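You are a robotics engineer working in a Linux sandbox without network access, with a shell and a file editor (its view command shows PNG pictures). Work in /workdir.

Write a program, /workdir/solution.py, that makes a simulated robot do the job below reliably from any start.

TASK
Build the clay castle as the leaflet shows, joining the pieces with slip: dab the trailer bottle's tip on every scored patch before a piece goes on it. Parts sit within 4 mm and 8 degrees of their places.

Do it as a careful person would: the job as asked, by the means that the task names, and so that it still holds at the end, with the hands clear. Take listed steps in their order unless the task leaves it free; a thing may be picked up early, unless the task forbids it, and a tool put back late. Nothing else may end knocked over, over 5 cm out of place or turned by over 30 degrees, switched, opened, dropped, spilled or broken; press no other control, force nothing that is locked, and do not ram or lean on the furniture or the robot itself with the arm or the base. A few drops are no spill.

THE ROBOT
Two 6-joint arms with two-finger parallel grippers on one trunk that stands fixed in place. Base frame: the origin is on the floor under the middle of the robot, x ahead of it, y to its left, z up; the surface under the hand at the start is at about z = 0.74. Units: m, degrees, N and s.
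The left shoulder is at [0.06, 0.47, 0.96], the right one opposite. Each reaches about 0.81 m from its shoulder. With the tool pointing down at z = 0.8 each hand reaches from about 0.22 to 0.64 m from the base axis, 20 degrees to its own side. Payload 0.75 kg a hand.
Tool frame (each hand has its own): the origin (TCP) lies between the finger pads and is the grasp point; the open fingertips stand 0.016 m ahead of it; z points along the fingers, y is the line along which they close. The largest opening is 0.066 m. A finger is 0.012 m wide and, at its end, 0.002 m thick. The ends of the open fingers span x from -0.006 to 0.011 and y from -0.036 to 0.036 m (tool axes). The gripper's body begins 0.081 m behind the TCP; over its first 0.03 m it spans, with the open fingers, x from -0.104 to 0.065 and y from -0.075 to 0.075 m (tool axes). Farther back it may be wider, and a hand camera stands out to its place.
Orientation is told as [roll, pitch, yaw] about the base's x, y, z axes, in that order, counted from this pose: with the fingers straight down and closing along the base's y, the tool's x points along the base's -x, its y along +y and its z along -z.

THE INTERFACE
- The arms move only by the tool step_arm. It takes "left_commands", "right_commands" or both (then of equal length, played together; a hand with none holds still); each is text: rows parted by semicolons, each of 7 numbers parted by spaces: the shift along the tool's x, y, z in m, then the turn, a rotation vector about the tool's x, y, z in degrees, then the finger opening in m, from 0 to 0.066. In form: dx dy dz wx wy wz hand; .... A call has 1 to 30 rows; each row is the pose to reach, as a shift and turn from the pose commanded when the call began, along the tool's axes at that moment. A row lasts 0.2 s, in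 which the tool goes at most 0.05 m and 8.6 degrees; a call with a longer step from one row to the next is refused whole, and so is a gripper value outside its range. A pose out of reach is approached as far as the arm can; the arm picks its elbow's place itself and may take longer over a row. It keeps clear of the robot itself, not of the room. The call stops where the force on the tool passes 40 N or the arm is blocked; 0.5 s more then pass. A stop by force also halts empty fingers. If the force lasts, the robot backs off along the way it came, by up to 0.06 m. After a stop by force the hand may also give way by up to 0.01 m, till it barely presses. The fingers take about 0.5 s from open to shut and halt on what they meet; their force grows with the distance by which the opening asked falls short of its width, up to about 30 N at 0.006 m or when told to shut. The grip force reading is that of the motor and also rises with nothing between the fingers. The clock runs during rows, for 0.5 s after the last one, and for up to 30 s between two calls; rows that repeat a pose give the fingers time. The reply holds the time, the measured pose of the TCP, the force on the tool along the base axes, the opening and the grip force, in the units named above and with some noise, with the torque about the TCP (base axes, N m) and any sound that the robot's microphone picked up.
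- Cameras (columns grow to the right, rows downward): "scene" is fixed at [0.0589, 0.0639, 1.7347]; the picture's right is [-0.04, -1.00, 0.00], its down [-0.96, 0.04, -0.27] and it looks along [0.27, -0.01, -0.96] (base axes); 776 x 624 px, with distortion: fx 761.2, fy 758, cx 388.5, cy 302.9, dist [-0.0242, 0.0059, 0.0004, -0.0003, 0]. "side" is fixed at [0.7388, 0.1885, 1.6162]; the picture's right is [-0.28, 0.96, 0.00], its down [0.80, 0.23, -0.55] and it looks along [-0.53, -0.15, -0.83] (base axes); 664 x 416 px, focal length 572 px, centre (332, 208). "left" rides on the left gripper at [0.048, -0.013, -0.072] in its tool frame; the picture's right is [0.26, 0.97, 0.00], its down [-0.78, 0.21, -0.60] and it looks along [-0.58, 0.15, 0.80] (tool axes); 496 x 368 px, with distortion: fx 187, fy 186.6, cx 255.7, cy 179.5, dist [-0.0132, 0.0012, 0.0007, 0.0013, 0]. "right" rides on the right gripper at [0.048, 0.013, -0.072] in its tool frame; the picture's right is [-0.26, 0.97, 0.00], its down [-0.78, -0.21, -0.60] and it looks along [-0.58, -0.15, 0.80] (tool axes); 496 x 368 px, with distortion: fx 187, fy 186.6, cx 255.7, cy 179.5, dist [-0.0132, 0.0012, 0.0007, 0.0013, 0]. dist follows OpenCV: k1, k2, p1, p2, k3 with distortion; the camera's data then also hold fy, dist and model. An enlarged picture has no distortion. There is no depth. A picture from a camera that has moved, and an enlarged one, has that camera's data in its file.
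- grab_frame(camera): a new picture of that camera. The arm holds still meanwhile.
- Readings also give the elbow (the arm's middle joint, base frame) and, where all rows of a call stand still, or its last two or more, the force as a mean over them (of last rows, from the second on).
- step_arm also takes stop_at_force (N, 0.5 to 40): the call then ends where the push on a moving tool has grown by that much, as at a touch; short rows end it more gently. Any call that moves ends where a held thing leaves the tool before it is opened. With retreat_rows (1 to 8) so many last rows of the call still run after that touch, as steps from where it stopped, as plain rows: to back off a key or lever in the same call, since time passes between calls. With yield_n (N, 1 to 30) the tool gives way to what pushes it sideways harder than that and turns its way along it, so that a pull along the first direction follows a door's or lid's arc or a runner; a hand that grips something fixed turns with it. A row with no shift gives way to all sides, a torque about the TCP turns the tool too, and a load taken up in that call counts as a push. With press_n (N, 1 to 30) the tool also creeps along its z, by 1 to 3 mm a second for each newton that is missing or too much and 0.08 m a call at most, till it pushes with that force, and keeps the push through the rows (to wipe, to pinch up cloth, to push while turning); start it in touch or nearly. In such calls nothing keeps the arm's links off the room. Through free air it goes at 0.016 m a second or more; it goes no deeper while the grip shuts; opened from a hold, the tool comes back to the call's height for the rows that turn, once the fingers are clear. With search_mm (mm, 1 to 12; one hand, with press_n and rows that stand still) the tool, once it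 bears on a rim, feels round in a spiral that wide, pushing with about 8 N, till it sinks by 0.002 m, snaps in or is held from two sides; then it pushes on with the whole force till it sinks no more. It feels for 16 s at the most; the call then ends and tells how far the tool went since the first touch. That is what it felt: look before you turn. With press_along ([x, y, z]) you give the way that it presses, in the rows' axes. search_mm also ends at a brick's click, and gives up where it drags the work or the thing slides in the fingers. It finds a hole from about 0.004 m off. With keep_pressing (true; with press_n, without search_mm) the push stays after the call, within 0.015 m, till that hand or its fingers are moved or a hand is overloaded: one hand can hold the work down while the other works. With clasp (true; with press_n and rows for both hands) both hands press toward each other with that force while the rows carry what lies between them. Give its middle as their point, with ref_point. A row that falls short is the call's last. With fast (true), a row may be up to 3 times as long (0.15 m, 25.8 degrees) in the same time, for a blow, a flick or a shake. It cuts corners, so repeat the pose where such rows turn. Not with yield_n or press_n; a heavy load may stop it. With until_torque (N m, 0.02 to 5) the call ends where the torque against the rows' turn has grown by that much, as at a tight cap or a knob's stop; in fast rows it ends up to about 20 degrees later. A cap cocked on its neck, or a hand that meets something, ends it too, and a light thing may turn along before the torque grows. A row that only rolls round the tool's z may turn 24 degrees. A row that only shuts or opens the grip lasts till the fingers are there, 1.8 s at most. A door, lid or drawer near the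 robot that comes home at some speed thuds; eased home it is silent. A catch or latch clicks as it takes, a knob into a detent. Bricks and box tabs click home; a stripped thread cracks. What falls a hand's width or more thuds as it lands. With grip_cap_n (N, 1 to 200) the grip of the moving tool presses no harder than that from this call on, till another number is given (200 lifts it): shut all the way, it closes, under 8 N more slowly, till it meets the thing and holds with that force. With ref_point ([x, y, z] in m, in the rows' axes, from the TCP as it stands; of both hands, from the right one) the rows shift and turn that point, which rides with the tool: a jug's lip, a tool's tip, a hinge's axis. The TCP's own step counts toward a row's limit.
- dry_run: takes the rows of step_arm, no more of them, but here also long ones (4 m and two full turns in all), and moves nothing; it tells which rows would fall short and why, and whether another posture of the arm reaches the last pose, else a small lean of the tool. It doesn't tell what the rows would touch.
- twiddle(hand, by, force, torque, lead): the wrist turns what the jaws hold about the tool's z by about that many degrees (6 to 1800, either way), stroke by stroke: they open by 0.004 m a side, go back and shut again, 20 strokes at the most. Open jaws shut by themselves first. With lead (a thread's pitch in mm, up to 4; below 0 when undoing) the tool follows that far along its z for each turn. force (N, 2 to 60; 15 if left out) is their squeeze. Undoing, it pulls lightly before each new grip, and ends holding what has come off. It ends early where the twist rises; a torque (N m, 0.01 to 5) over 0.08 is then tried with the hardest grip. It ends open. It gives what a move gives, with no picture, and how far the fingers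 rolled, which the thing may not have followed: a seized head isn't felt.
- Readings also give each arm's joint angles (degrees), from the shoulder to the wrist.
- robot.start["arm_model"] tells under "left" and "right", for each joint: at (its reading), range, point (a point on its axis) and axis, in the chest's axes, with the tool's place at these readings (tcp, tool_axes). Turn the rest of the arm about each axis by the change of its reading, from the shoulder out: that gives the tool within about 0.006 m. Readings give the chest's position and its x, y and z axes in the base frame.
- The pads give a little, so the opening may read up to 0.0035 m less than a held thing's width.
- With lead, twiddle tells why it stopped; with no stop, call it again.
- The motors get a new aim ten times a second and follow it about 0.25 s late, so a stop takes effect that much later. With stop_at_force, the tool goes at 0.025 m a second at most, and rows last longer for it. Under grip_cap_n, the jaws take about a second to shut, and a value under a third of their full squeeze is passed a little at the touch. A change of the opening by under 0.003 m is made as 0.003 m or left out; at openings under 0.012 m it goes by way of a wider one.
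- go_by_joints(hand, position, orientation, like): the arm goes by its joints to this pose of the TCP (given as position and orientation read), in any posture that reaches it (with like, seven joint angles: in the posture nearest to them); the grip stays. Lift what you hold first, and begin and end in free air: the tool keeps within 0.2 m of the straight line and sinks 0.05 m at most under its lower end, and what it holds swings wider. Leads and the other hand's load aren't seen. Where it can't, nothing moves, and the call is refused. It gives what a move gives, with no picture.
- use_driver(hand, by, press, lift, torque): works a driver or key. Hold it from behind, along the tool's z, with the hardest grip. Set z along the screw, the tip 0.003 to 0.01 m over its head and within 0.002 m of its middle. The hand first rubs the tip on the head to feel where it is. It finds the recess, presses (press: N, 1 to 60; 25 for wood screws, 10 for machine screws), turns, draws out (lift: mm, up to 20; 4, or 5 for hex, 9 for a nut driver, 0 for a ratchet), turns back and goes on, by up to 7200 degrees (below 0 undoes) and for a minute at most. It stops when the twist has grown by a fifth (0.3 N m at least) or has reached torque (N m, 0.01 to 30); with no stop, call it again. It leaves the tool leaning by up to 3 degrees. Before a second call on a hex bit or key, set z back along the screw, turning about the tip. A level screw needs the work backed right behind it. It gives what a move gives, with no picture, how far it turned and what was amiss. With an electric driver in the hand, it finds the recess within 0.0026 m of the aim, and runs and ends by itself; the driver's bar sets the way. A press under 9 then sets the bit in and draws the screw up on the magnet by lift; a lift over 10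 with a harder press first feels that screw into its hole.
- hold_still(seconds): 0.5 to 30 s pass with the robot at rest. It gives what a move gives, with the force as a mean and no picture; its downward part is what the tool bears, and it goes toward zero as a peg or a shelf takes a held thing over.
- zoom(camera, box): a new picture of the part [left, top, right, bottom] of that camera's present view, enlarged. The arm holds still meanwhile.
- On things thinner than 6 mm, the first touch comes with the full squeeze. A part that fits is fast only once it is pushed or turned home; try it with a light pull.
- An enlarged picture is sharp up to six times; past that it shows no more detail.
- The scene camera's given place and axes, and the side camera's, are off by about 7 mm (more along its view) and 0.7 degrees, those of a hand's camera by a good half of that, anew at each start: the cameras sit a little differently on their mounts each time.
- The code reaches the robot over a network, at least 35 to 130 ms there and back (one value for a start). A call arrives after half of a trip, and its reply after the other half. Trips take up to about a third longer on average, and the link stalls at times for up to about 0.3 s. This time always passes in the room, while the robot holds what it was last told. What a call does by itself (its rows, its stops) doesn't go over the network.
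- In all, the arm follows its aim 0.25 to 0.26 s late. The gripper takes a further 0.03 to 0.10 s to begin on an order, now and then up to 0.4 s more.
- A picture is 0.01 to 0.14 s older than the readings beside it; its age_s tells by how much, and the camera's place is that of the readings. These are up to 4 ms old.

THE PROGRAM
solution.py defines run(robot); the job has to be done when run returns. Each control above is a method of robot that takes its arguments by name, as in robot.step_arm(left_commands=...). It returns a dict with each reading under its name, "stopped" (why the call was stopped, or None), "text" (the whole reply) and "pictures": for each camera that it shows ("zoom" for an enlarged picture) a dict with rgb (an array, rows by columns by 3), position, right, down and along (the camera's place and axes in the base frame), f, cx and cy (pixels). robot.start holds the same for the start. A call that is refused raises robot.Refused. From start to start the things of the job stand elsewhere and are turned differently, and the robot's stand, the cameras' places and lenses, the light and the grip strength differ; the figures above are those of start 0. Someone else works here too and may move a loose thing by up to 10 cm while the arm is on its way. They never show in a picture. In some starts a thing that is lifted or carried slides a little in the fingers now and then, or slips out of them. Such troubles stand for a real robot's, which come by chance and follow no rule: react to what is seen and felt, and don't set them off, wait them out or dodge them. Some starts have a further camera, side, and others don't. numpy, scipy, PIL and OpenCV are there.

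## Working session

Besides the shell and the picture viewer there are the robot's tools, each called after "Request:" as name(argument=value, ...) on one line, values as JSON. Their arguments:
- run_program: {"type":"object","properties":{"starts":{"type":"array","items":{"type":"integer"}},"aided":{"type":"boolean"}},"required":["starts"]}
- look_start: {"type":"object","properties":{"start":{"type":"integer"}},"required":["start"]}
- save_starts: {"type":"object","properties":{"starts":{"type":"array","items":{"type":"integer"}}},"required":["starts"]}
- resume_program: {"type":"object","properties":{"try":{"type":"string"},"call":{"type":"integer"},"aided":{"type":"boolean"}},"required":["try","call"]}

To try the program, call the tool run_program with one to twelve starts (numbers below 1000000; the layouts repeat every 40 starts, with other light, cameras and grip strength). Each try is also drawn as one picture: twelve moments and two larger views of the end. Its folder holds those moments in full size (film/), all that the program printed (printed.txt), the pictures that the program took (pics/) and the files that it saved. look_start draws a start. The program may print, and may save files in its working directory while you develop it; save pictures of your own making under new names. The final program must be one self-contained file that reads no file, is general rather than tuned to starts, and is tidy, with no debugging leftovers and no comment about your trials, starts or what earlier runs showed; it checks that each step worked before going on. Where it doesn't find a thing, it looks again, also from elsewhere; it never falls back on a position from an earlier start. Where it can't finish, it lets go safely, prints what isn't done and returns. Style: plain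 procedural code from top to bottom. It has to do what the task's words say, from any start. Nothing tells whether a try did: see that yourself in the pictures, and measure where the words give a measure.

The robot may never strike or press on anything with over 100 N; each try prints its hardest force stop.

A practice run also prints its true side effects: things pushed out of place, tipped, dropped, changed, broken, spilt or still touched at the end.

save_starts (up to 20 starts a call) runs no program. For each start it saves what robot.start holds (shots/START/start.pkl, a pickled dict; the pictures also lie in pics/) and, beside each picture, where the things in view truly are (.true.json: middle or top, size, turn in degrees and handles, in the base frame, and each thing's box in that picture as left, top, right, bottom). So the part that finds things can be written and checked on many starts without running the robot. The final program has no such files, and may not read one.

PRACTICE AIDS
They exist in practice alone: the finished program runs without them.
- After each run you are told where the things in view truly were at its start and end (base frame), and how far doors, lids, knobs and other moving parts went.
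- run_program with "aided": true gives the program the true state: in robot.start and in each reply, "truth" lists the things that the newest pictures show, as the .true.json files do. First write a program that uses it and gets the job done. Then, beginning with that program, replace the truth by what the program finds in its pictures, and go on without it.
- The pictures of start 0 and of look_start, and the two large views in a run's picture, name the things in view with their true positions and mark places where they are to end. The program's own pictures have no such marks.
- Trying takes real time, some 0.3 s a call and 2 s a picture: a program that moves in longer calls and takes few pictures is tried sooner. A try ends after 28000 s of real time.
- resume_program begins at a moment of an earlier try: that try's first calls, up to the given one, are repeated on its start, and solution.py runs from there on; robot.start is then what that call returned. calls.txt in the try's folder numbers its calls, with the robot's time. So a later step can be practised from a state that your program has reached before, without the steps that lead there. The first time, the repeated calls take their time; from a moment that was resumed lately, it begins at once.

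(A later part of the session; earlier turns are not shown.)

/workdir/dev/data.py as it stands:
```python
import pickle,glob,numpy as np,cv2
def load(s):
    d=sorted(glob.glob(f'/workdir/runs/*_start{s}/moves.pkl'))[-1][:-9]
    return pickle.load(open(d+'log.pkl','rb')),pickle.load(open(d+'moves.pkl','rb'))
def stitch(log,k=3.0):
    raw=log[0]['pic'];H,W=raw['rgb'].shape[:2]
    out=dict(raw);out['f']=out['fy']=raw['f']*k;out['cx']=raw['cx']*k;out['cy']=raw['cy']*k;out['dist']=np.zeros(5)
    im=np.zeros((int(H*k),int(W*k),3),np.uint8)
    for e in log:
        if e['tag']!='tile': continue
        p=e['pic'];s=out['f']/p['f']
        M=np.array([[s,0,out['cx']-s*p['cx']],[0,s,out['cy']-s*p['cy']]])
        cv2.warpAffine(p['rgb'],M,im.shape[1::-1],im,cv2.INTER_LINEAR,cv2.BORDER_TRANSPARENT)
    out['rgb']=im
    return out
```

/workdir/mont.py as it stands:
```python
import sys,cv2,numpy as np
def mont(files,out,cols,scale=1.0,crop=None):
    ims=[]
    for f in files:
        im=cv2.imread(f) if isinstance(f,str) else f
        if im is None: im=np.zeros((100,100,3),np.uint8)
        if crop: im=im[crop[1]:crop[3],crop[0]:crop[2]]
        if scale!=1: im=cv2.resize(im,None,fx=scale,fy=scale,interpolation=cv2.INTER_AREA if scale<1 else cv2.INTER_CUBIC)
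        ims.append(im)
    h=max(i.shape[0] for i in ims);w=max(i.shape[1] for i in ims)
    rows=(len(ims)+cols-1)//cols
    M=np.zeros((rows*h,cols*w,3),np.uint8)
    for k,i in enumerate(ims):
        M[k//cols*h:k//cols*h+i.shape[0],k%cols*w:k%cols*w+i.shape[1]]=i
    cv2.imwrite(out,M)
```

```bash
cd /workdir && cat dev/p9_*.py dev/mock.py dev/dbg.py build.sh
```

```text
# ---------------------------------------------------------------- grasps, and routes by way of the board

# For each kind: the axis along which the fingers close, x and z of the spot that they pinch, how far their
# tips go past it (all in mm), and a cost.
PINCHES = {
    "window wall": [(1, 0, 44, 7, 0), (2, 0, 0, 7, 1)],
    "gate wall": [(1, 0, 46, 7, 0), (2, 22, 0, 7, 1)],
    "short wall": [(1, 0, 49.5, 7, 0), (0, 0, 42, 7, 0.2), (0, 0, 28, 7, 0.4)],
    "roof": [(1, 0, 4.5, 7, 0)],
    "turret": [(1, 0, 14, 7, 0), (2, 0, 0, 7, 0.2), (1, 0, 14, -2, 0.5), (2, 0, 0, -2, 0.7)],
    "spire": [(1, 0, 5, 7, 0)],
    "tower": [(1, 0, 52, 7, 0), (1, 0, 36, 7, 0.3)],
    "cone": [(1, 0, 5, 7, 0)],
    "bottle": [(1, 0, 112, 7, 0), (1, 0, 96, 7, 0.2), (1, 0, 82, 7, 0.5)],
}
PADS = np.array([2.65, 0, 11]) * MM
CARRY_COST = 3.0


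def grasps_of(kind):
    """Tool poses in the thing's frame, with the fingertips inside its outline; their widths and costs."""
    shape, found = SHAPES[kind], []
    low, high = shape.parts[0].corners.min(0), shape.parts[0].corners.max(0)
    for (axis, x, z, past, cost), sign, angle in itertools.product(PINCHES[kind], (1, -1), range(0, 360, 10)):
        closing = sign * np.eye(3)[axis]
        along = rot_about(closing * angle * DEG) @ np.eye(3)[(axis + 1) % 3]
        across = np.cross(closing, along)
        spot = np.where(closing, (low + high) / 2, np.array([x, 0, z]) * MM)
        room = np.where(along > 0, high - spot, spot - low) - 1.6 * MM - 5 * MM * np.abs(across)
        advance = min([past * MM] + [r / abs(a) for r, a in zip(room, along) if abs(a) > 0.1])
        T = pose(np.c_[across, closing, along], spot + (advance - 16 * MM) * along - PADS[0] * across)
        if (sign > 0 or axis == 2) and advance > -2.5 * MM and gap([body("palm", T)], [body(kind, np.eye(4))]) > 0:
            found.append((T, (high - low)[axis], cost + max(across[2], 0) + (7 * MM - advance) / (15 * MM)))
    return Record(**dict(zip(("T", "width", "cost"), map(np.array, zip(*found)))))


def way_out(tool):
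    """The most upward direction that keeps the open fingers on both sides of a thing."""
    way = UP - tool[2, 1] * tool[:3, 1]
    return way / np.linalg.norm(way)


def corridor(tool, opening, others, rise):
    return min(gap(hand_solids(shifted(tool, h * way_out(tool)), opening), others, 14 * MM)
               for h in np.linspace(0, rise, int(rise / 0.02) + 2))


def crowding(tool, width, others, rise):
    """A cost that grows as the open hand, on its way down, comes near other things or the ground."""
    opening = min(width + 12 * MM, WIDEST)
    near = corridor(tool, opening, others, rise)
    low = gap(hand_solids(tool, opening), [TABLE, WORLD.board], 1 * MM)
    return np.inf if near < 1.5 * MM or low < -2.5 * MM else 3 * (1 - near / (14 * MM)) ** 2 + (1 - low / MM) / 2


def roomy_opening(tool, width, others):
    """The opening that leaves most room on both sides of each finger."""
    def room(opening):
        low = gap(hand_solids(tool, opening), [TABLE, WORLD.board], 1 * MM)
        return min(corridor(tool, opening, others, 0.02), (opening - width) / 2) + 2 * low

    return max((min(width + extra * MM, WIDEST) for extra in (9, 13, 18, 24)), key=room)


def hand_costs(arm, tools, rise):
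    """The discomfort of many tool poses and of those above them; infinite where the palm would meet the board."""
    cost = np.full(tools.shape[:-2], np.inf)
    chosen = (tools[..., 2, 2] < -0.45) & (np.abs(tools[..., 2, 1]) < 0.65)
    some = tools[chosen]
    clear = (some[:, 2, :3] @ SHAPES["palm"].corners.T).min(1) + some[:, 2, 3] - BOARD_Z
    low = discomfort(arm, some) + 6 * some[:, 2, 1] ** 2
    low += np.where(clear < -3 * MM, np.inf, np.maximum(1 - clear / (15 * MM), 0))
    some[:, 2, 3] += np.broadcast_to(rise, cost.shape)[chosen] + 12 * MM
    cost[chosen] = np.maximum(low, discomfort(arm, some))
    return cost


def cheapest(cost, extra):
    """The index of the least cost and that cost; the part extra(index) is worked out only for the likely ones."""
    checked = np.zeros(len(cost), bool)
    while cost.min(initial=np.inf) < np.inf and not checked[cost.argmin()]:
        i = cost.argmin()
        cost[i], checked[i] = cost[i] + extra(i), True
    return (cost.argmin(), cost.min()) if len(cost) else (0, np.inf)


def free_places(piece, others, lying):
    """Poses in which a piece could rest on free parts of the board, with a cost for each."""
    board, shape, cell, corner = WORLD.board, piece.shape, 2 * MM, np.array([-0.4, -0.2])
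    taken = np.zeros((200, 400), np.uint8)
    for thing in others:
        for part in thing.shape.parts:
            outline = ((apply(inverse(board.T) @ thing.T, part.corners)[:, :2] - corner) / cell).astype(np.int32)
            cv2.fillConvexPoly(taken, cv2.convexHull(outline), 1)
            cv2.polylines(taken, [cv2.convexHull(outline)], True, 1, 1 + 12 * among(thing, [WORLD.floor, WORLD.stand]))
    room = cv2.distanceTransform(1 - taken, cv2.DIST_L2, 5) * cell
    spots = np.array(list(itertools.product(np.arange(-0.3, 0.301, 0.01), np.arange(-0.1, 0.101, 0.01))))
    zones = np.floor(spots[:, 0] / 0.0751) * 2 + (spots[:, 1] > 0)
    poses, costs = [], []
    for R in [np.eye(3)] + (lying_faces(piece.kind) if lying else []):
        upright = R[2, 2] > 0.9
        for yaw in np.arange(0, 360 / (shape.turns or 360), 15) if upright else np.arange(0, 360, 30):
            turn = rot_z(yaw * DEG) @ R
            dots = (shape.parts[0].dots - shape.middle) @ turn.T
            foot = spots[:, None] + dots[:, :2]
            column, row = ((foot - corner) / cell).astype(int).transpose(2, 0, 1)
            inland = (board.shape.corners.max(0)[:2] - np.abs(foot)).min((1, 2))
            spare = np.minimum(room[row, column].min(1), 4 * (inland - 4 * MM))
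            for zone in np.unique(zones):
                i = np.argmax(np.where(zones == zone, spare, -1))
                if spare[i] > 12 * MM:
                    middle = np.r_[spots[i], BOARD_Z - TABLE_Z - ((shape.corners - shape.middle) @ turn[2]).min()]
                    poses.append(board.T @ pose(turn, middle - turn @ shape.middle))
                    costs.append(2 * max(1 - spare[i] / 0.05, 0) + 0.7 * (not upright))
    return np.array(poses).reshape(-1, 4, 4), np.array(costs)


def cheapest_chain(least):
    """least[state, arm, grasp] is the cost of holding so in state 0 (start), 1 (goal) or on the board.
    Gives the total and the carries as (from, to, arm, grasp)."""
    to_go, from_place = [least[1]], []
    for _ in range(3 if len(least) > 2 else 0):
        from_place.append((least[2:] + to_go[-1]).min((1, 2)) + CARRY_COST)
        to_go.append((least[2:] + from_place[-1][:, None, None]).min(0))
    totals = [(least[0] + cost).min() for cost in to_go]
    state, carries = 0, []
    for remaining in range(int(np.argmin(totals)), -1, -1):
        arm, grasp = np.unravel_index(np.argmin(least[state] + to_go[remaining]), least.shape[1:])
        target = 2 + np.argmin(least[2:, arm, grasp] + from_place[remaining - 1]) if remaining else 1
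        carries.append((state, target, arm, grasp))
        state = target
    return min(totals), carries


def askew(tools, angle):
    """Tool poses turned about the upright line through their pads: the closing fingers then turn the thing."""
    turned = pose(rot_z(angle)) @ tools
    turned[..., :3, 3] = tools[..., :3, 3] + (tools[..., :3, :3] - turned[..., :3, :3]) @ PADS
    return turned


def chain_through(piece, goals, goal_costs, places, place_costs, rise, others):
    """The first carry of the cheapest chain from where the piece is, by way of these places, to one of the goals."""
    grasps, likes = grasps_of(piece.kind), likes_of(piece.shape)
    skews = np.array([0] if piece.flat and not piece.shape.turns else [0, -14, 14, -27, 27]) * DEG
    poses = np.concatenate([[piece.T] * len(skews), goals, places])
    tools = (poses[:, None] @ likes)[:, :, None] @ grasps.T
    tools[:len(skews)] = [askew(tools[0], skew) for skew in skews]
    states = np.r_[[0] * len(skews), [1] * len(goals), 2 + np.arange(len(places))]
    extras = np.r_[np.abs(skews) / (6 * DEG), goal_costs, np.asarray(place_costs) / 2]
    spans = np.r_[0.032 * np.abs(np.sin(skews)), np.zeros(len(poses) - len(skews))]
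    tools = tools.reshape(-1, len(grasps.T), 4, 4)
    states, extras, spans = (np.repeat(a, len(likes)) for a in (states.astype(int), extras, spans))
    rises, first = np.where(states == 1, rise, 0.04), np.searchsorted(states, np.arange(states[-1] + 2))
    cost = np.stack([hand_costs(arm, tools, rises[:, None]) + grasps.cost / 2 + extras[:, None]
                     for arm in WORLD.arms], 1)
    least, checked = np.minimum.reduceat(cost, first[:-1]), set()

    def best_in(state, arm, grasp):
        return first[state] + cost[first[state]:first[state + 1], arm, grasp].argmin()

    for _ in range(1500):
        total, carries = cheapest_chain(least)
        if total == np.inf:
            break
        holds = {(best_in(state, arm, grasp), grasp) for *ends, arm, grasp in carries for state in ends} - checked
        if not holds:
            _, end, arm, grasp = carries[0]
            start = best_in(0, arm, grasp)
            return Record(arm=WORLD.arms[arm], grasp=inverse(piece.T) @ tools[start, grasp], width=grasps.width[grasp],
                          span=grasps.width[grasp] + spans[start], cost=total, last=end == 1,
                          place=poses[best_in(end, arm, grasp) // len(likes)])
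        for i, grasp in holds:
            cost[i, :, grasp] += crowding(tools[i, grasp], grasps.width[grasp] + spans[i], others, rises[i])
            least[states[i], :, grasp] = cost[first[states[i]]:first[states[i] + 1], :, grasp].min(0)
        checked |= holds
    return None


def route(piece, goals, goal_costs, rise, near):
    """The first carry of the cheapest way to one of the goals, past the near things: straight there, or by new
    grasps on the board. None if there is no way."""
    others = near + [WORLD.leaflet, PLATFORM]
    carry = chain_through(piece, goals, goal_costs, np.zeros((0, 4, 4)), [], rise, others)
    if piece is not WORLD.bottle and (carry is None or carry.cost > CARRY_COST + 1.5):
        places, costs = free_places(piece, near, tilt_of(piece.T) > 40 * DEG)
        carry = chain_through(piece, goals, goal_costs, places, costs, rise, others) or carry
    return carry


def best_place(arm, poses, rise, extras=0.0):
    """The index of the pose that the held thing can best be set down in."""
    others = present() + [WORLD.leaflet, PLATFORM]
    tools = poses @ inverse(arm.grip)
    cost = hand_costs(arm, tools, rise) + extras + 0.15 * np.nan_to_num(np.abs(joints_for(arm, tools) - arm.q).max(1))
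    best, total = cheapest(cost, lambda i: crowding(tools[i], arm.width, others, rise))
    if total == np.inf:
        raise Trouble(f"the {arm.held.kind} cannot be set down there as it is held")
    return best
exec(open('/workdir/dev/dbg.py').read())
import traceback
TA=json.load(open('/workdir/truth_all.json'))
MOUNT={'right':pose(Rotation.from_matrix([[-.2563,-.7753,-.5772],[.9666,-.2058,-.1528],[0,-.5971,.8022]]).as_matrix(),(.0483,.0129,-.0723))}
M=Record()
class Rob:
    class Refused(Exception): pass
    def hold_still(s,seconds): WORLD.time+=seconds;M.waited+=seconds;return None
def take_readings(r):
    if r is not None:
        WORLD.time=0
        for arm in WORLD.arms: arm.q=joints_of(arm,read_pose(r,arm));arm.opening=.066
def drive(arm,legs):
    if not min(joint_room(g) for g,_ in legs)>-5*DEG: raise Trouble('cannot reach '+str([(g/DEG).round() for g,_ in legs]))
    last=arm.q
    for goal,rows in legs:
        tw=twist_between(links(arm,last)[2],links(arm,goal)[2])
        rows=max(rows,int(max(np.linalg.norm(tw[:3])/0.04,np.linalg.norm(tw[3:])/(7.5*DEG),np.abs(goal-last).max()/(7.5*DEG)))+1)
        WORLD.time+=.2*rows
        if WORLD.leaflet is not None:
          for q in steps_between(arm,last,goal):
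            for t in present()+[WORLD.leaflet]:
                g=gap(with_load(arm,tool_at(arm,q)),[t],.001)
                if g<-0.0032 and not(arm.held is WORLD.bottle and t is WORLD.stand): M.hits.add('%s/%s'%(t.kind,arm.held.kind if arm.held else '-'))
        last=goal
    WORLD.time+=.6;arm.q=last;arm.parked=False
def set_fingers(arm,o):
    arm.asked=float(np.clip(o,0,WIDEST));arm.opening=o if o else M.width;WORLD.time+=1.2
def find_fingers(arm): return True
def look(arm,focus,points,least=.5,rivals=()):
    WORLD.time+=.8;arm.looks+=1;M.looks+=1
    for t in focus: t.known=True
def touch_down(arm,tool,before=()):
    settle(arm,joints_for(arm,tool),before,touch=True);return 0
_pick=pick
def pick(piece,c):
    M.width=c.width;M.log.append('%s:%s%s %.0f'%(c.arm.name[0],piece.kind[:3],'~'*int(c.span>c.width),tilt_of(piece.T@c.grasp@pose(TOOL_DOWN))/DEG));_pick(piece,c)
_release=release
def release(arm,place):
    M.log[-1]+='>%.0f'%(tilt_of(tool_at(arm)@pose(TOOL_DOWN))/DEG)
    if arm.held is WORLD.bottle: M.log[-1]='B%.0f/%.0f'%(np.arccos(-arm.grip[2,2])/DEG,np.linalg.norm(arm.grip[:3,3])*1000)
    _release(arm,place)
_join=join
def join(arm,step):
    M.age=max(M.age,WORLD.time+12-min(p.dabbed for p in step.patches));_join(arm,step);M.log[-1]+='*'
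_route=route
def route(*a):
    t=time.time();r=_route(*a);M.route=max(M.route,time.time()-t);M.cost=max(M.cost,r.cost if r else 0);WORLD.time+=time.time()-t;return r
_bc=bottle_carry
def bottle_carry(*a):
    t=time.time();r=_bc(*a);M.route=max(M.route,time.time()-t);WORLD.time+=time.time()-t;return r
def find_things():
    for arm in WORLD.arms: park(arm)
    if WORLD.leaflet is not None: return
    TB=truth_bodies(TA[str(M.s)],True)
    st=[t for t in TB if t.kind=='stand'][0]
    WORLD.board=([t for t in TB if t.kind=='board']+[body('board',pose(rot_z(-90*DEG),(st.c[0]-.03,st.c[1]+.285,TABLE_Z)))])[0];WORLD.leaflet=body('leaflet',WORLD.board.T@pose(None,(0.025,0.1535,0)));WORLD.fixtures+=[WORLD.board,WORLD.leaflet]
    det=[body(k,T) for k,T,fl in pickle.load(open('/tmp/det%d.pkl'%M.s,'rb'))[2]] if os.path.exists('/tmp/det%d.pkl'%M.s) else []
    for t in WORLD.things:
        c=[b for b in TB if b.kind==t.kind]
        if not c: print(M.s,'no',t.kind);continue
        b=c[0];TB=without(TB,b);T=b.T
        if b.tilt>=3:
            d=[x for x in det if x.kind==t.kind]
            R=min(d,key=lambda x:np.linalg.norm(middle_of(x)-b.c)).T[:3,:3] if d else T[:3,:3]@rot_x(b.tilt*DEG)
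            if abs(np.arccos(R[2,2])/DEG-b.tilt)>abs(180-np.arccos(R[2,2])/DEG-b.tilt): R=R@rot_x(np.pi)
            if t.kind=='turret' and abs(np.arccos(R[2,2])/DEG-b.tilt)>20: R=R@rot_x(np.pi/2)
            T=pose(R,b.c-R@t.shape.middle);T[2,3]+=max(0,TABLE_Z-lowest_of(T,t.shape))
        t.T=T;t.lost=False;t.flat=b.tilt<3;t.sure=t.flat;t.rivals=[];t.known=True
def mock(s):
    M.s=s;M.log=[];M.hits=set();M.age=M.route=M.cost=M.looks=M.waited=0;t0=time.time()
    r=Rob();r.start=pickle.load(open('/workdir/shots/%d/start.pkl'%s,'rb'))
    try: run(r)
    except Exception: traceback.print_exc()
    print('== %d: %.0fs looks %d age %.0f cpu %.0f route %.1fs cost %.1f hits %s\n   %s'%(s,WORLD.time,M.looks,M.age,time.time()-t0,M.route,M.cost,M.hits,' '.join(M.log) if len(sys.argv)>1 else len(M.log)),flush=True)
if __name__=='__main__':
    from multiprocessing import Pool
    Pool(2).map(mock,[int(a) for a in sys.argv[1:]] or range(40),1)
import sys,os,glob,pickle,json,time
sys.path.insert(0,'/workdir');sys.path.insert(0,'/workdir/dev')
for _f in sorted(glob.glob('/workdir/dev/p[0-9a]_*.py')): exec(compile(open(_f).read(),_f,'exec'))
from mont import mont
from data import load
np.set_printoptions(precision=3,suppress=True,linewidth=200)
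NAMES={'castle floor':'floor','gate wall':'gate wall','window wall':'window wall','short wall':'short wall','round tower':'tower','cone roof':'cone','battlement roof':'roof','square turret':'turret','pyramid spire':'spire','slip trailer bottle':'bottle','trailer stand':'stand','clay pieces board':'board'}
def truth_bodies(ts,all=False):
    out={}
    for t in ts:
        if t['name'] in NAMES and (all or t['tilt']<3):
            k=NAMES[t['name']];R=rot_z(t['yaw']*DEG);b=body(k,pose(R,np.array(t['centre'])-R@SHAPES[k].middle));b.tilt=t['tilt'];b.c=np.array(t['centre'])
            if t['tilt']<3: b.T[2,3]=t['foot_top_z'][0]
            out[(k,tuple(np.round(t['centre'],2)))]=b
    return list(out.values())
def draw(view,things,k=2,screens=(),step=3,box=None,gamma=0.8,color=(0,0,255)):
    im=cv2.resize((255*(view.rgb[...,::-1]/255.)**gamma).astype(np.uint8),None,fx=k,fy=k,interpolation=cv2.INTER_CUBIC)
    for t in things:
        for u in edge_points(view,t,step,things,screens)[1]:
            cv2.circle(im,tuple(np.round(((u+.5)*k-.5)*4).astype(int)),3,color,-1,cv2.LINE_AA,2)
    if box: im=im[int(box[1]*k):int(box[3]*k),int(box[0]*k):int(box[2]*k)]
    return im
def mosaic_of(s):
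    log=load(s)[0];raw=view_of(log[0]['pic']);board=find_board(raw)
    c=board.T[:2,3];m=plan_view(raw.T[:3,3],c-[0.2,0.42],c+[0.32,0.56],0.6*MM);paint(m,raw);like=m.rgb.copy()
    for e in log:
        if e['tag']=='tile': paint(m,view_of(e['pic']),like)
    allt={}
    for e in log:
        for t in e['truth'] or []: allt[t['name'],tuple(np.round(t['centre'],2))]=t
    return m,board,list(allt.values())
#!/bin/sh
# build.sh [dev part...] : concatenate the parts into solution.py
cd /workdir; cat dev/p[0-9a]_*.py "$@" > solution.py; python3 -m py_compile solution.py && wc -l solution.py
```

```bash
cd /workdir && cat dev/pa_*.py
```

```text
# ---------------------------------------------------------------- picking up and setting down

def miss_of(T, goal):
    """How far a pose is from its goal: the distance and the angle."""
    twist = twist_between(goal, T)
    return np.linalg.norm(twist[:3]), np.linalg.norm(twist[3:])


def clearing_height(piece, tool):
    """How far the fingers must rise from this grasp to be well over the piece."""
    return corners_of(piece)[:, 2].max() - apply(tool, [0, 0, 16 * MM])[2] + 20 * MM


def closed_grip(piece, tool):
    """How a piece sits once the fingers have closed on it from this pose: centred, and flat against the pads."""
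    seen = inverse(piece.T) @ tool
    closing, pads = seen[:3, 1], apply(seen, PADS)
    square = closing * (np.abs(closing) == np.abs(closing).max() if piece.shape.turns else np.array([1, 1, 0]))
    square /= np.linalg.norm(square)
    slide = square * (square @ (piece.shape.middle - pads))
    return inverse(twisted(seen, np.r_[slide, rot_vector(rot_between(closing, square))], pads))


def pick(piece, carry):
    """Look at the piece from just above, come down around it, close and lift."""
    arm, grasp = carry.arm, carry.grasp
    use_arm(arm)
    arm.asked = roomy_opening(piece.T @ grasp, carry.span, without(present(), piece) + [WORLD.leaflet, PLATFORM])
    way = way_out(piece.T @ grasp)
    above = min(clearing_height(piece, piece.T @ grasp), 0.06) * way
    variant = piece.variants[:1]
    for _ in range(3):
        approach(arm, shifted(piece.T @ grasp, above))
        look(arm, [piece], corners_of(piece))
        if variant and variant[0] is not piece.variants[0]:
            raise Trouble(f"the {piece.kind} lies another way up than it seemed")
        distance, angle = miss_of(tool_at(arm), shifted(piece.T @ grasp, above))
        if distance < 4 * MM and angle < 5 * DEG:
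            break
    for attempt in range(3):
        settle(arm, joints_for(arm, piece.T @ grasp), way=way)
        miss = tool_at(arm)[:3, 3] - (piece.T @ grasp)[:3, 3]
        if miss @ way > 7 * MM or attempt == 2 and np.linalg.norm(miss) > 4 * MM:
            raise Trouble(f"the fingers did not get around the {piece.kind}")
        if np.linalg.norm(miss - (miss @ way) * way) < 1.3 * MM and abs(miss @ way) < 1.6 * MM:
            break
    set_fingers(arm, 0)
    if not -5 * MM < arm.opening - carry.width < 3 * MM:
        set_fingers(arm, carry.span + 14 * MM)
        WORLD.doubted = [piece]
        raise Trouble(f"the fingers did not close on the {piece.kind}")
    arm.held, arm.width, arm.grip = piece, carry.width, closed_grip(piece, tool_at(arm))
    back_off(arm, (0.085 if piece is WORLD.bottle else 0.03) * way)


def touch_down(arm, tool, before=()):
    """Lower the tool to this pose and on, till what it holds bears lightly. Gives the height where it touched."""
    for depth in np.array([2.5, 5.5, 8.5]) * MM:
        short = settle(arm, joints_for(arm, shifted(tool, -depth * UP)), before, touch=True)
        if short > 1.3 * MM:
            return short - depth
        before = ()
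    raise Trouble(f"the {arm.held.kind} met nothing where it should")


def release(arm, place):
    """Open the fingers, leave the piece level on its place, and rise clear of it."""
    piece, tool = arm.held, tool_at(arm)
    T = tool @ arm.grip
    piece.T = pose(rot_between(T[:3, :3] @ place[2, :3], UP) @ T[:3, :3], [*T[:2, 3], place[2, 3]])
    piece.flat, piece.sure, piece.rivals = piece is not WORLD.bottle, True, []
    arm.held = None
    set_fingers(arm, roomy_opening(tool, arm.width, without(present(), piece) + [WORLD.leaflet]))
    back_off(arm, min(clearing_height(piece, tool), 0.06) * way_out(tool))


def hover_over(arm, anchor, places, rise, aside, extras=0.0):
    """Carry the held thing over the best of these places (in the anchor's frame) and look. Gives that place."""
    focus = [] if anchor is WORLD.board else [anchor]
    for _ in range(3):
        place = places[best_place(arm, anchor.T @ places, rise, extras)]
        above = rise * UP + anchor.T[:3, :3] @ aside
        approach(arm, shifted(anchor.T @ place @ inverse(arm.grip), above))
        look_at_place(arm, focus, anchor.T @ place)
        distance, angle = miss_of(tool_at(arm) @ arm.grip, shifted(anchor.T @ place, above))
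        if distance < 3.5 * MM and angle < 5 * DEG:
            break
    return place


def look_at_place(arm, focus, place):
    kind = arm.held.kind
    return look(arm, focus, corners_of(body(kind, tool_at(arm) @ arm.grip), body(kind, place)), 0.55)


def put_down(arm, anchor, places, rise=0.025, extras=0.0):
    """Set the held thing down on the board or in the stand."""
    place = hover_over(arm, anchor, places, rise, np.zeros(3), extras)
    tool = anchor.T @ place @ inverse(arm.grip)
    if touch_down(arm, tool, [(joints_for(arm, shifted(tool, 0.5 * rise * UP)), 3)]) > 9 * MM:
        raise Trouble(f"the {arm.held.kind} met something on its way down")
    release(arm, anchor.T @ place)


def put_away(arm):
    """Free the hand: the bottle goes into its stand, a piece onto the board."""
    piece = arm.held
    if piece is WORLD.bottle:
        return put_down(arm, WORLD.stand, IN_STAND @ likes_of(piece.shape), 0.082)
    places, extras = free_places(piece, present(), True)
    likes = likes_of(piece.shape)
    places = (inverse(WORLD.board.T) @ places[:, None] @ likes).reshape(-1, 4, 4)
    put_down(arm, WORLD.board, places, extras=3 * np.repeat(extras, len(likes)))


def move_on_board(piece, carry):
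    pick(piece, carry)
    put_down(carry.arm, WORLD.board, inverse(WORLD.board.T) @ carry.place @ likes_of(piece.shape))
    look(carry.arm, [piece], corners_of(piece))


def clear_away(points, works_without):
    """Move the loose piece away that keeps the hand from these points; works_without(pieces) tells which it is."""
    def distance(place):
        return np.linalg.norm((points - place)[:, :2], axis=1).min()

    loose = sorted((t for t in present() if t.loose and among(t, WORLD.pieces)), key=lambda t: distance(middle_of(t)))
    for count, blocker in enumerate(loose[:6], 1):
        if works_without(loose[:count]):
            inspect(blocker)
            near = without(present(), blocker)
            places, costs = free_places(blocker, near, False)
            costs += [12 * max(1 - distance(T[:3, 3]) / 0.17, 0) for T in places]
            carry = route(blocker, places, costs, 0.04, near) if len(places) else None
            if carry:
                move_on_board(blocker, carry)
            return carry is not None
    return False


def bring_near(piece, goal, rise, ghosts=()):
    """Set a piece down anew, as often as needed, till one carry takes it to the goal. Gives that carry.

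    ghosts stand in for pieces that will be in the castle by then."""
    def route_without(pieces):
        return route(piece, [goal], [0], rise, without(present(), piece, *pieces) + list(ghosts))

    for _ in range(7):
        inspect(piece)
        carry = route_without([])
        if carry is None:
            if not clear_away(np.array([middle_of(piece), goal[:3, 3]]), route_without):
                break
        elif carry.last:
            return carry
        else:
            move_on_board(piece, carry)
    raise Trouble(f"no grasp takes the {piece.kind} to its place")


def join(arm, step):
    """Set the held piece on its place in the castle, look, and set it anew if it stands off."""
    piece, floor = arm.held, WORLD.floor
    place = hover_over(arm, floor, step.place @ likes_of(piece.shape), step.rise, step.aside)

    def tool_for(shift):
        return shifted(floor.T @ place @ inverse(arm.grip), shift)

    beside = joints_for(arm, tool_for(20 * MM * UP + floor.T[:3, :3] @ step.aside))
    settle(arm, joints_for(arm, tool_for(6 * MM * UP)), [(beside, 1 + int(step.rise / 0.012))])
    look_at_place(arm, [floor], floor.T @ place)
    if not stays_wet(step, -10):
        raise Trouble(f"the slip for the {piece.kind} has dried")
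    lead = np.zeros(3)
    for allowed in np.array([1.5, 1.8, 2.2, 3.0]) * MM:
        aim = tool_for(lead)
        touch_down(arm, aim)
        lead -= 0.6 * (tool_at(arm)[:3, 3] - aim[:3, 3] + lead) * [1, 1, 0]
        look_at_place(arm, [floor], floor.T @ place)
        twist = twist_between(floor.T @ place, tool_at(arm) @ arm.grip)
        if (np.linalg.norm(twist[:2]) < allowed and abs(twist[2]) < 3.5 * MM and np.linalg.norm(twist[3:5]) < 4 * DEG
                and abs(twist[5]) * (piece.shape.turns > 0) < 3 * DEG):
            break
    else:
        raise Trouble(f"the {piece.kind} does not settle on its place")
    release(arm, floor.T @ place)
    for patch in step.patches:
        patch.dabbed = -np.inf
    look(arm, [piece, floor], corners_of(piece), 0.55)
    if off_place(piece, step):
        raise Trouble(f"the {piece.kind} did not stay on its place")
    piece.loose, step.piece, step.joined = False, piece, WORLD.time
    WORLD.castle.append(piece)


def off_place(piece, step):
    twist = min((twist_between(WORLD.floor.T @ step.place @ like, piece.T) for like in likes_of(piece.shape)),
                key=lambda t: abs(t[5]))
    return np.linalg.norm(twist[:3]) > 4.5 * MM or np.linalg.norm(twist[3:]) > 8 * DEG


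# ---------------------------------------------------------------- slip

SLIP_LIFE, SETTING_TIME, CARRY_TIME = 210.0, 35.0, 30.0


def dab_spots(patch):
    x, y, z, half_x, half_y = patch
    if half_x == half_y:
        offsets = [(7 * MM * np.cos(a), 7 * MM * np.sin(a)) for a in np.array([90, 210, 330]) * DEG]
    else:
        reach = 0.75 * max(half_x, half_y)
        offsets = np.outer(np.linspace(-reach, reach, 3 if reach < 0.02 else 5), [half_x > half_y, half_x < half_y])
    return np.array([(x + dx, y + dy, z) for dx, dy in offsets])


def tip_in_view(arm, grip):
    arm.lens.T = arm.mount
    pixel = project(arm.lens, grip[:3, 3])
    return ((pixel > 8) & (pixel < arm.lens.size - 8)).all()


def dab_turn(arm, grip, spots, things):
    """How to hold the bottle at these spots: in reach, clear of the castle, its tip in view. Gives the cost too."""
    leans = [np.eye(3)] + [rot_about(np.array([np.cos(a), np.sin(a), 0]) * tilt * DEG)
                           for tilt in (8, 16, 24, 32, 42) for a in np.arange(12) * np.pi / 6]
    turns = np.array([lean @ rot_z(yaw * DEG) for lean in leans for yaw in range(0, 360, 15)])
    bottles = np.tile(np.eye(4), (len(turns), len(spots), 1, 1))
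    bottles[..., :3, :3], bottles[..., :3, 3] = turns[:, None], spots
    tools = bottles @ inverse(grip)
    cost = hand_costs(arm, tools, 0.02).max(1) + (np.arccos(turns[:, 2, 2].clip(-1, 1)) / (28 * DEG)) ** 2
    cost += 0.2 * np.nan_to_num(np.abs(joints_for(arm, tools[:, 0]) - arm.q).max(1))

    def hindrance(i):
        near = 9 * MM
        for tool, T in zip(tools[i], bottles[i]):
            near = min(gap([body("bottle but its tip", T)], things, near),
                       gap(hand_solids(tool, 0.04), things, near + 3 * MM) - 3 * MM)
            if near < 3 * MM:
                return np.inf
        unseen = hidden(apply(tools[i, 0], arm.mount[:3, 3]), spots + 3 * MM * UP, things, 1 * MM)
        return 4 * (1 - near / (9 * MM)) + 1.5 * unseen.mean()

    best, total = cheapest(cost, hindrance)
    return turns[best], total


def bottle_carry(arm, patches, left_out=()):
    """The grasp of the bottle in its stand that serves these patches best; None if none serves the first."""
    bottle, grasps = WORLD.bottle, grasps_of("bottle")
    things = without(present(), bottle, *left_out) + [WORLD.leaflet, PLATFORM]
    slants = np.arctan2(-grasps.T[:, 2, 0], -grasps.T[:, 2, 2]) / DEG
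    likings = grasps.cost + np.abs(slants - 20) / 30 + [1.5 - 1.5 * tip_in_view(arm, inverse(T)) for T in grasps.T]
    best = Record(cost=np.inf)
    for g in sorted(np.flatnonzero((slants > 15) & (slants < 55)), key=lambda g: likings[g]):
        tools = bottle.T @ likes_of(bottle.shape) @ grasps.T[g]
        like, cost = cheapest(hand_costs(arm, tools, 0.085), lambda i: crowding(tools[i], 0.04, things, 0.085))
        cost = cost / 2 + likings[g]
        for k, spots in enumerate(patches):
            if cost < best.cost:
                trouble = dab_turn(arm, inverse(grasps.T[g]), spots, things)[1]
                cost += max(trouble - 1.5, 0) if trouble < np.inf or k == 0 else 30
        if cost < best.cost:
            best = Record(arm=arm, grasp=inverse(bottle.T) @ tools[like], width=grasps.width[g], span=grasps.width[g],
                          cost=cost)
    return best if best.cost < np.inf else None


def dab_patch(arm, support, spots):
    """Touch these spots of a piece with the bottle's tip. Tells whether the grip allowed it."""
    R, cost = dab_turn(arm, arm.grip, apply(support.T, spots), present() + [WORLD.leaflet, PLATFORM])
    if cost == np.inf:
        return False

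    def tool_for(spot, height):
        return pose(R, apply(support.T, spot) + height * UP) @ inverse(arm.grip)

    def look_at_tip():
        bottle = apply(tool_at(arm) @ arm.grip, [(0, 0, 0), (0, 0, 0.09)])
        return look(arm, [WORLD.floor] if in_view else [], np.vstack([apply(support.T, spots), bottle]))

    in_view = tip_in_view(arm, arm.grip)
    if not in_view:
        go_view(arm, apply(support.T, spots[0]), 0.26, UP)
        look(arm, [WORLD.floor], corners_of(*WORLD.castle))
    for height in (25 * MM, 8 * MM):
        approach(arm, tool_for(spots[0], height))
        look_at_tip()
    touched, before = 0.0, ()
    for spot in spots:
        touched += 0.7 * touch_down(arm, tool_for(spot, touched), before)
        if touched > 6 * MM:
            raise Trouble("the bottle met something on its way down")
        before = [(joints_for(arm, shifted(tool_at(arm), 9 * MM * UP)), 2)]
    back_off(arm, 25 * MM * UP)
    look_at_tip()
    return True


def dab(patches):
    """Take the bottle, dab these patches, and put it back; with a new grasp where one does not serve for all."""
    bottle, arm = WORLD.bottle, WORLD.arms[1]
    if not bottle_is_home():
        carry = bring_near(bottle, WORLD.stand.T @ IN_STAND, 0.082)
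        pick(bottle, carry)
        put_away(carry.arm)
    for _ in range(len(patches) + 2):
        spots = [apply(patch.under.piece.T, patch.spots) for patch in patches]
        carry = bottle_carry(arm, spots)
        if carry is None:
            if not clear_away(np.array([spots[0][0], middle_of(bottle)]), lambda out: bottle_carry(arm, spots[:1], out)):
                break
            continue
        pick(bottle, carry)
        while patches:
            wait_till(patches[0].under.joined + SETTING_TIME - 10)
            began = WORLD.time
            if not dab_patch(arm, patches[0].under.piece, patches[0].spots):
                break
            patches.pop(0).dabbed = began + 8
        put_away(arm)
        if not patches:
            return
    raise Trouble("the bottle cannot be brought to a patch")


def wait_till(time):
    while WORLD.time < time:
        take_readings(WORLD.robot.hold_still(seconds=float(np.clip(time - WORLD.time, 0.5, 30))))


# ---------------------------------------------------------------- the job

def leaflet_steps():
    """The steps in the leaflet's order, in rounds that are dabbed together."""
    def step(kind, place, patches, rise=25, aside=(0, 0), yaw=0):
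        patches = [Record(under=under, spots=dab_spots(SHAPES[under.kind].scored[i]), dabbed=-np.inf)
                   for under, i in patches]
        return Record(kind=kind, place=pose(rot_z(yaw * DEG), np.array(place) * MM), patches=patches, rise=rise * MM,
                      aside=np.r_[aside, 0] * MM, piece=None, joined=None)

    floor = Record(kind="floor", piece=WORLD.floor, joined=-np.inf)
    back = step("window wall", (0, 22.7, 10), [(floor, 0)])
    sides = [step("short wall", (37 * x, 0, 10), [(floor, i)], 68, (0, -4), 90) for x, i in ((-1, 1), (1, 2))]
    front = step("gate wall", (0, -22.7, 10), [(floor, 3), (floor, 4)], 68, (0, -4))
    roof = step("roof", (0, 0, 65), [(back, 0), (front, 0)])
    turret = step("turret", (0, 0, 74), [(roof, 0)])
    spire = step("spire", (0, 0, 102), [(turret, 0)])
    towers = [step("tower", (68.3 * x, 0, 10), [(floor, i)], 75, (4 * x, 0)) for x, i in ((-1, 5), (1, 6))]
    cones = [step("cone", (68.3 * x, 0, 80), [(tower, 0)], 25, (2 * x, 0)) for x, tower in zip((-1, 1), towers)]
    return [[back, *sides, front], [roof], [turret], [spire, *towers], cones]


def stays_wet(step, seconds):
    return all(WORLD.time + seconds - patch.dabbed < SLIP_LIFE for patch in step.patches)


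def build_round(steps):
    """Lay the round's pieces ready, dab their patches, and join as many as the slip stays wet for."""
    for piece in WORLD.pieces:
        if piece.loose and not piece.lost:
            inspect(piece)
    chosen, ghosts = [], []
    for step in steps:
        goal = WORLD.floor.T @ step.place
        free = [t for t in without(WORLD.pieces, *chosen) if t.kind == step.kind and t.loose and not t.lost]
        if not free:
            raise Trouble(f"a {step.kind} is not found")
        chosen.append(min(free, key=lambda t: np.linalg.norm(t.T[:3, 3] - goal[:3, 3])))
        bring_near(chosen[-1], goal, step.rise, ghosts)
        ghosts.append(body(step.kind, goal))
    if not stays_wet(steps[0], CARRY_TIME):
        dab([patch for k, step in enumerate(steps) if not stays_wet(step, (k + 3) * CARRY_TIME)
             for patch in step.patches])
    for step, piece in zip(steps, chosen):
        if not stays_wet(step, CARRY_TIME):
            return
        carry = bring_near(piece, WORLD.floor.T @ step.place, step.rise)
        pick(piece, carry)
        join(carry.arm, step)


def recover():
    """After a trouble: get the hands out of the work, see where everything is, and free the hands."""
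    for arm in WORLD.arms:
        if not arm.parked:
            if arm.held is None and arm.asked == 0:
                arm.asked = 20 * MM
            back_off(arm, (0.085 if arm.held is WORLD.bottle else 0.05) * UP)
    find_things()
    for arm in WORLD.arms:
        if arm.held is not None:
            put_away(arm)
    for thing in (WORLD.floor, WORLD.stand, WORLD.bottle):
        if thing.lost:
            raise Trouble(f"the {thing.kind} is not found")


def begin(robot):
    WORLD.robot, WORLD.board, WORLD.leaflet = robot, None, None
    WORLD.arms = [new_arm(name, robot.start) for name in ("left", "right")]
    take_readings(robot.start)
    WORLD.things = [body(kind, np.eye(4)) for kind in ("floor", "stand", "bottle", *LONG_WALLS, "roof", "turret",
                                                       "spire", *2 * ["short wall", "tower", "cone"])]
    for thing in WORLD.things:
        thing.lost = True
    WORLD.floor, WORLD.stand, WORLD.bottle, *WORLD.pieces = WORLD.things
    WORLD.castle, WORLD.fixtures, WORLD.doubted = [WORLD.floor], [TABLE, PLATFORM], []
    WORLD.rounds, WORLD.shaken = leaflet_steps(), True


def work(robot):
    troubles = 0
    while troubles < 20:
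        try:
            if WORLD.shaken:
                recover()
                WORLD.shaken = False
            for arm in WORLD.arms:
                if arm.looks < 3:
                    use_arm(arm)
            steps = next((steps for steps in WORLD.rounds if steps[-1].joined is None), None)
            if steps is None:
                break
            build_round([step for step in steps if step.joined is None])
        except (Trouble, robot.Refused) as trouble:
            print(f"{WORLD.time:.0f} s: {trouble}")
            troubles, WORLD.shaken = troubles + 1, True
    for arm in WORLD.arms:
        park(arm)
    wait_till(max(step.joined or 0 for steps in WORLD.rounds for step in steps) + SETTING_TIME)
    for step in itertools.chain(*WORLD.rounds):
        if step.joined is None:
            print(f"Not done: a {step.kind} is not on the castle.")


def run(robot):
    begin(robot)
    work(robot)
```

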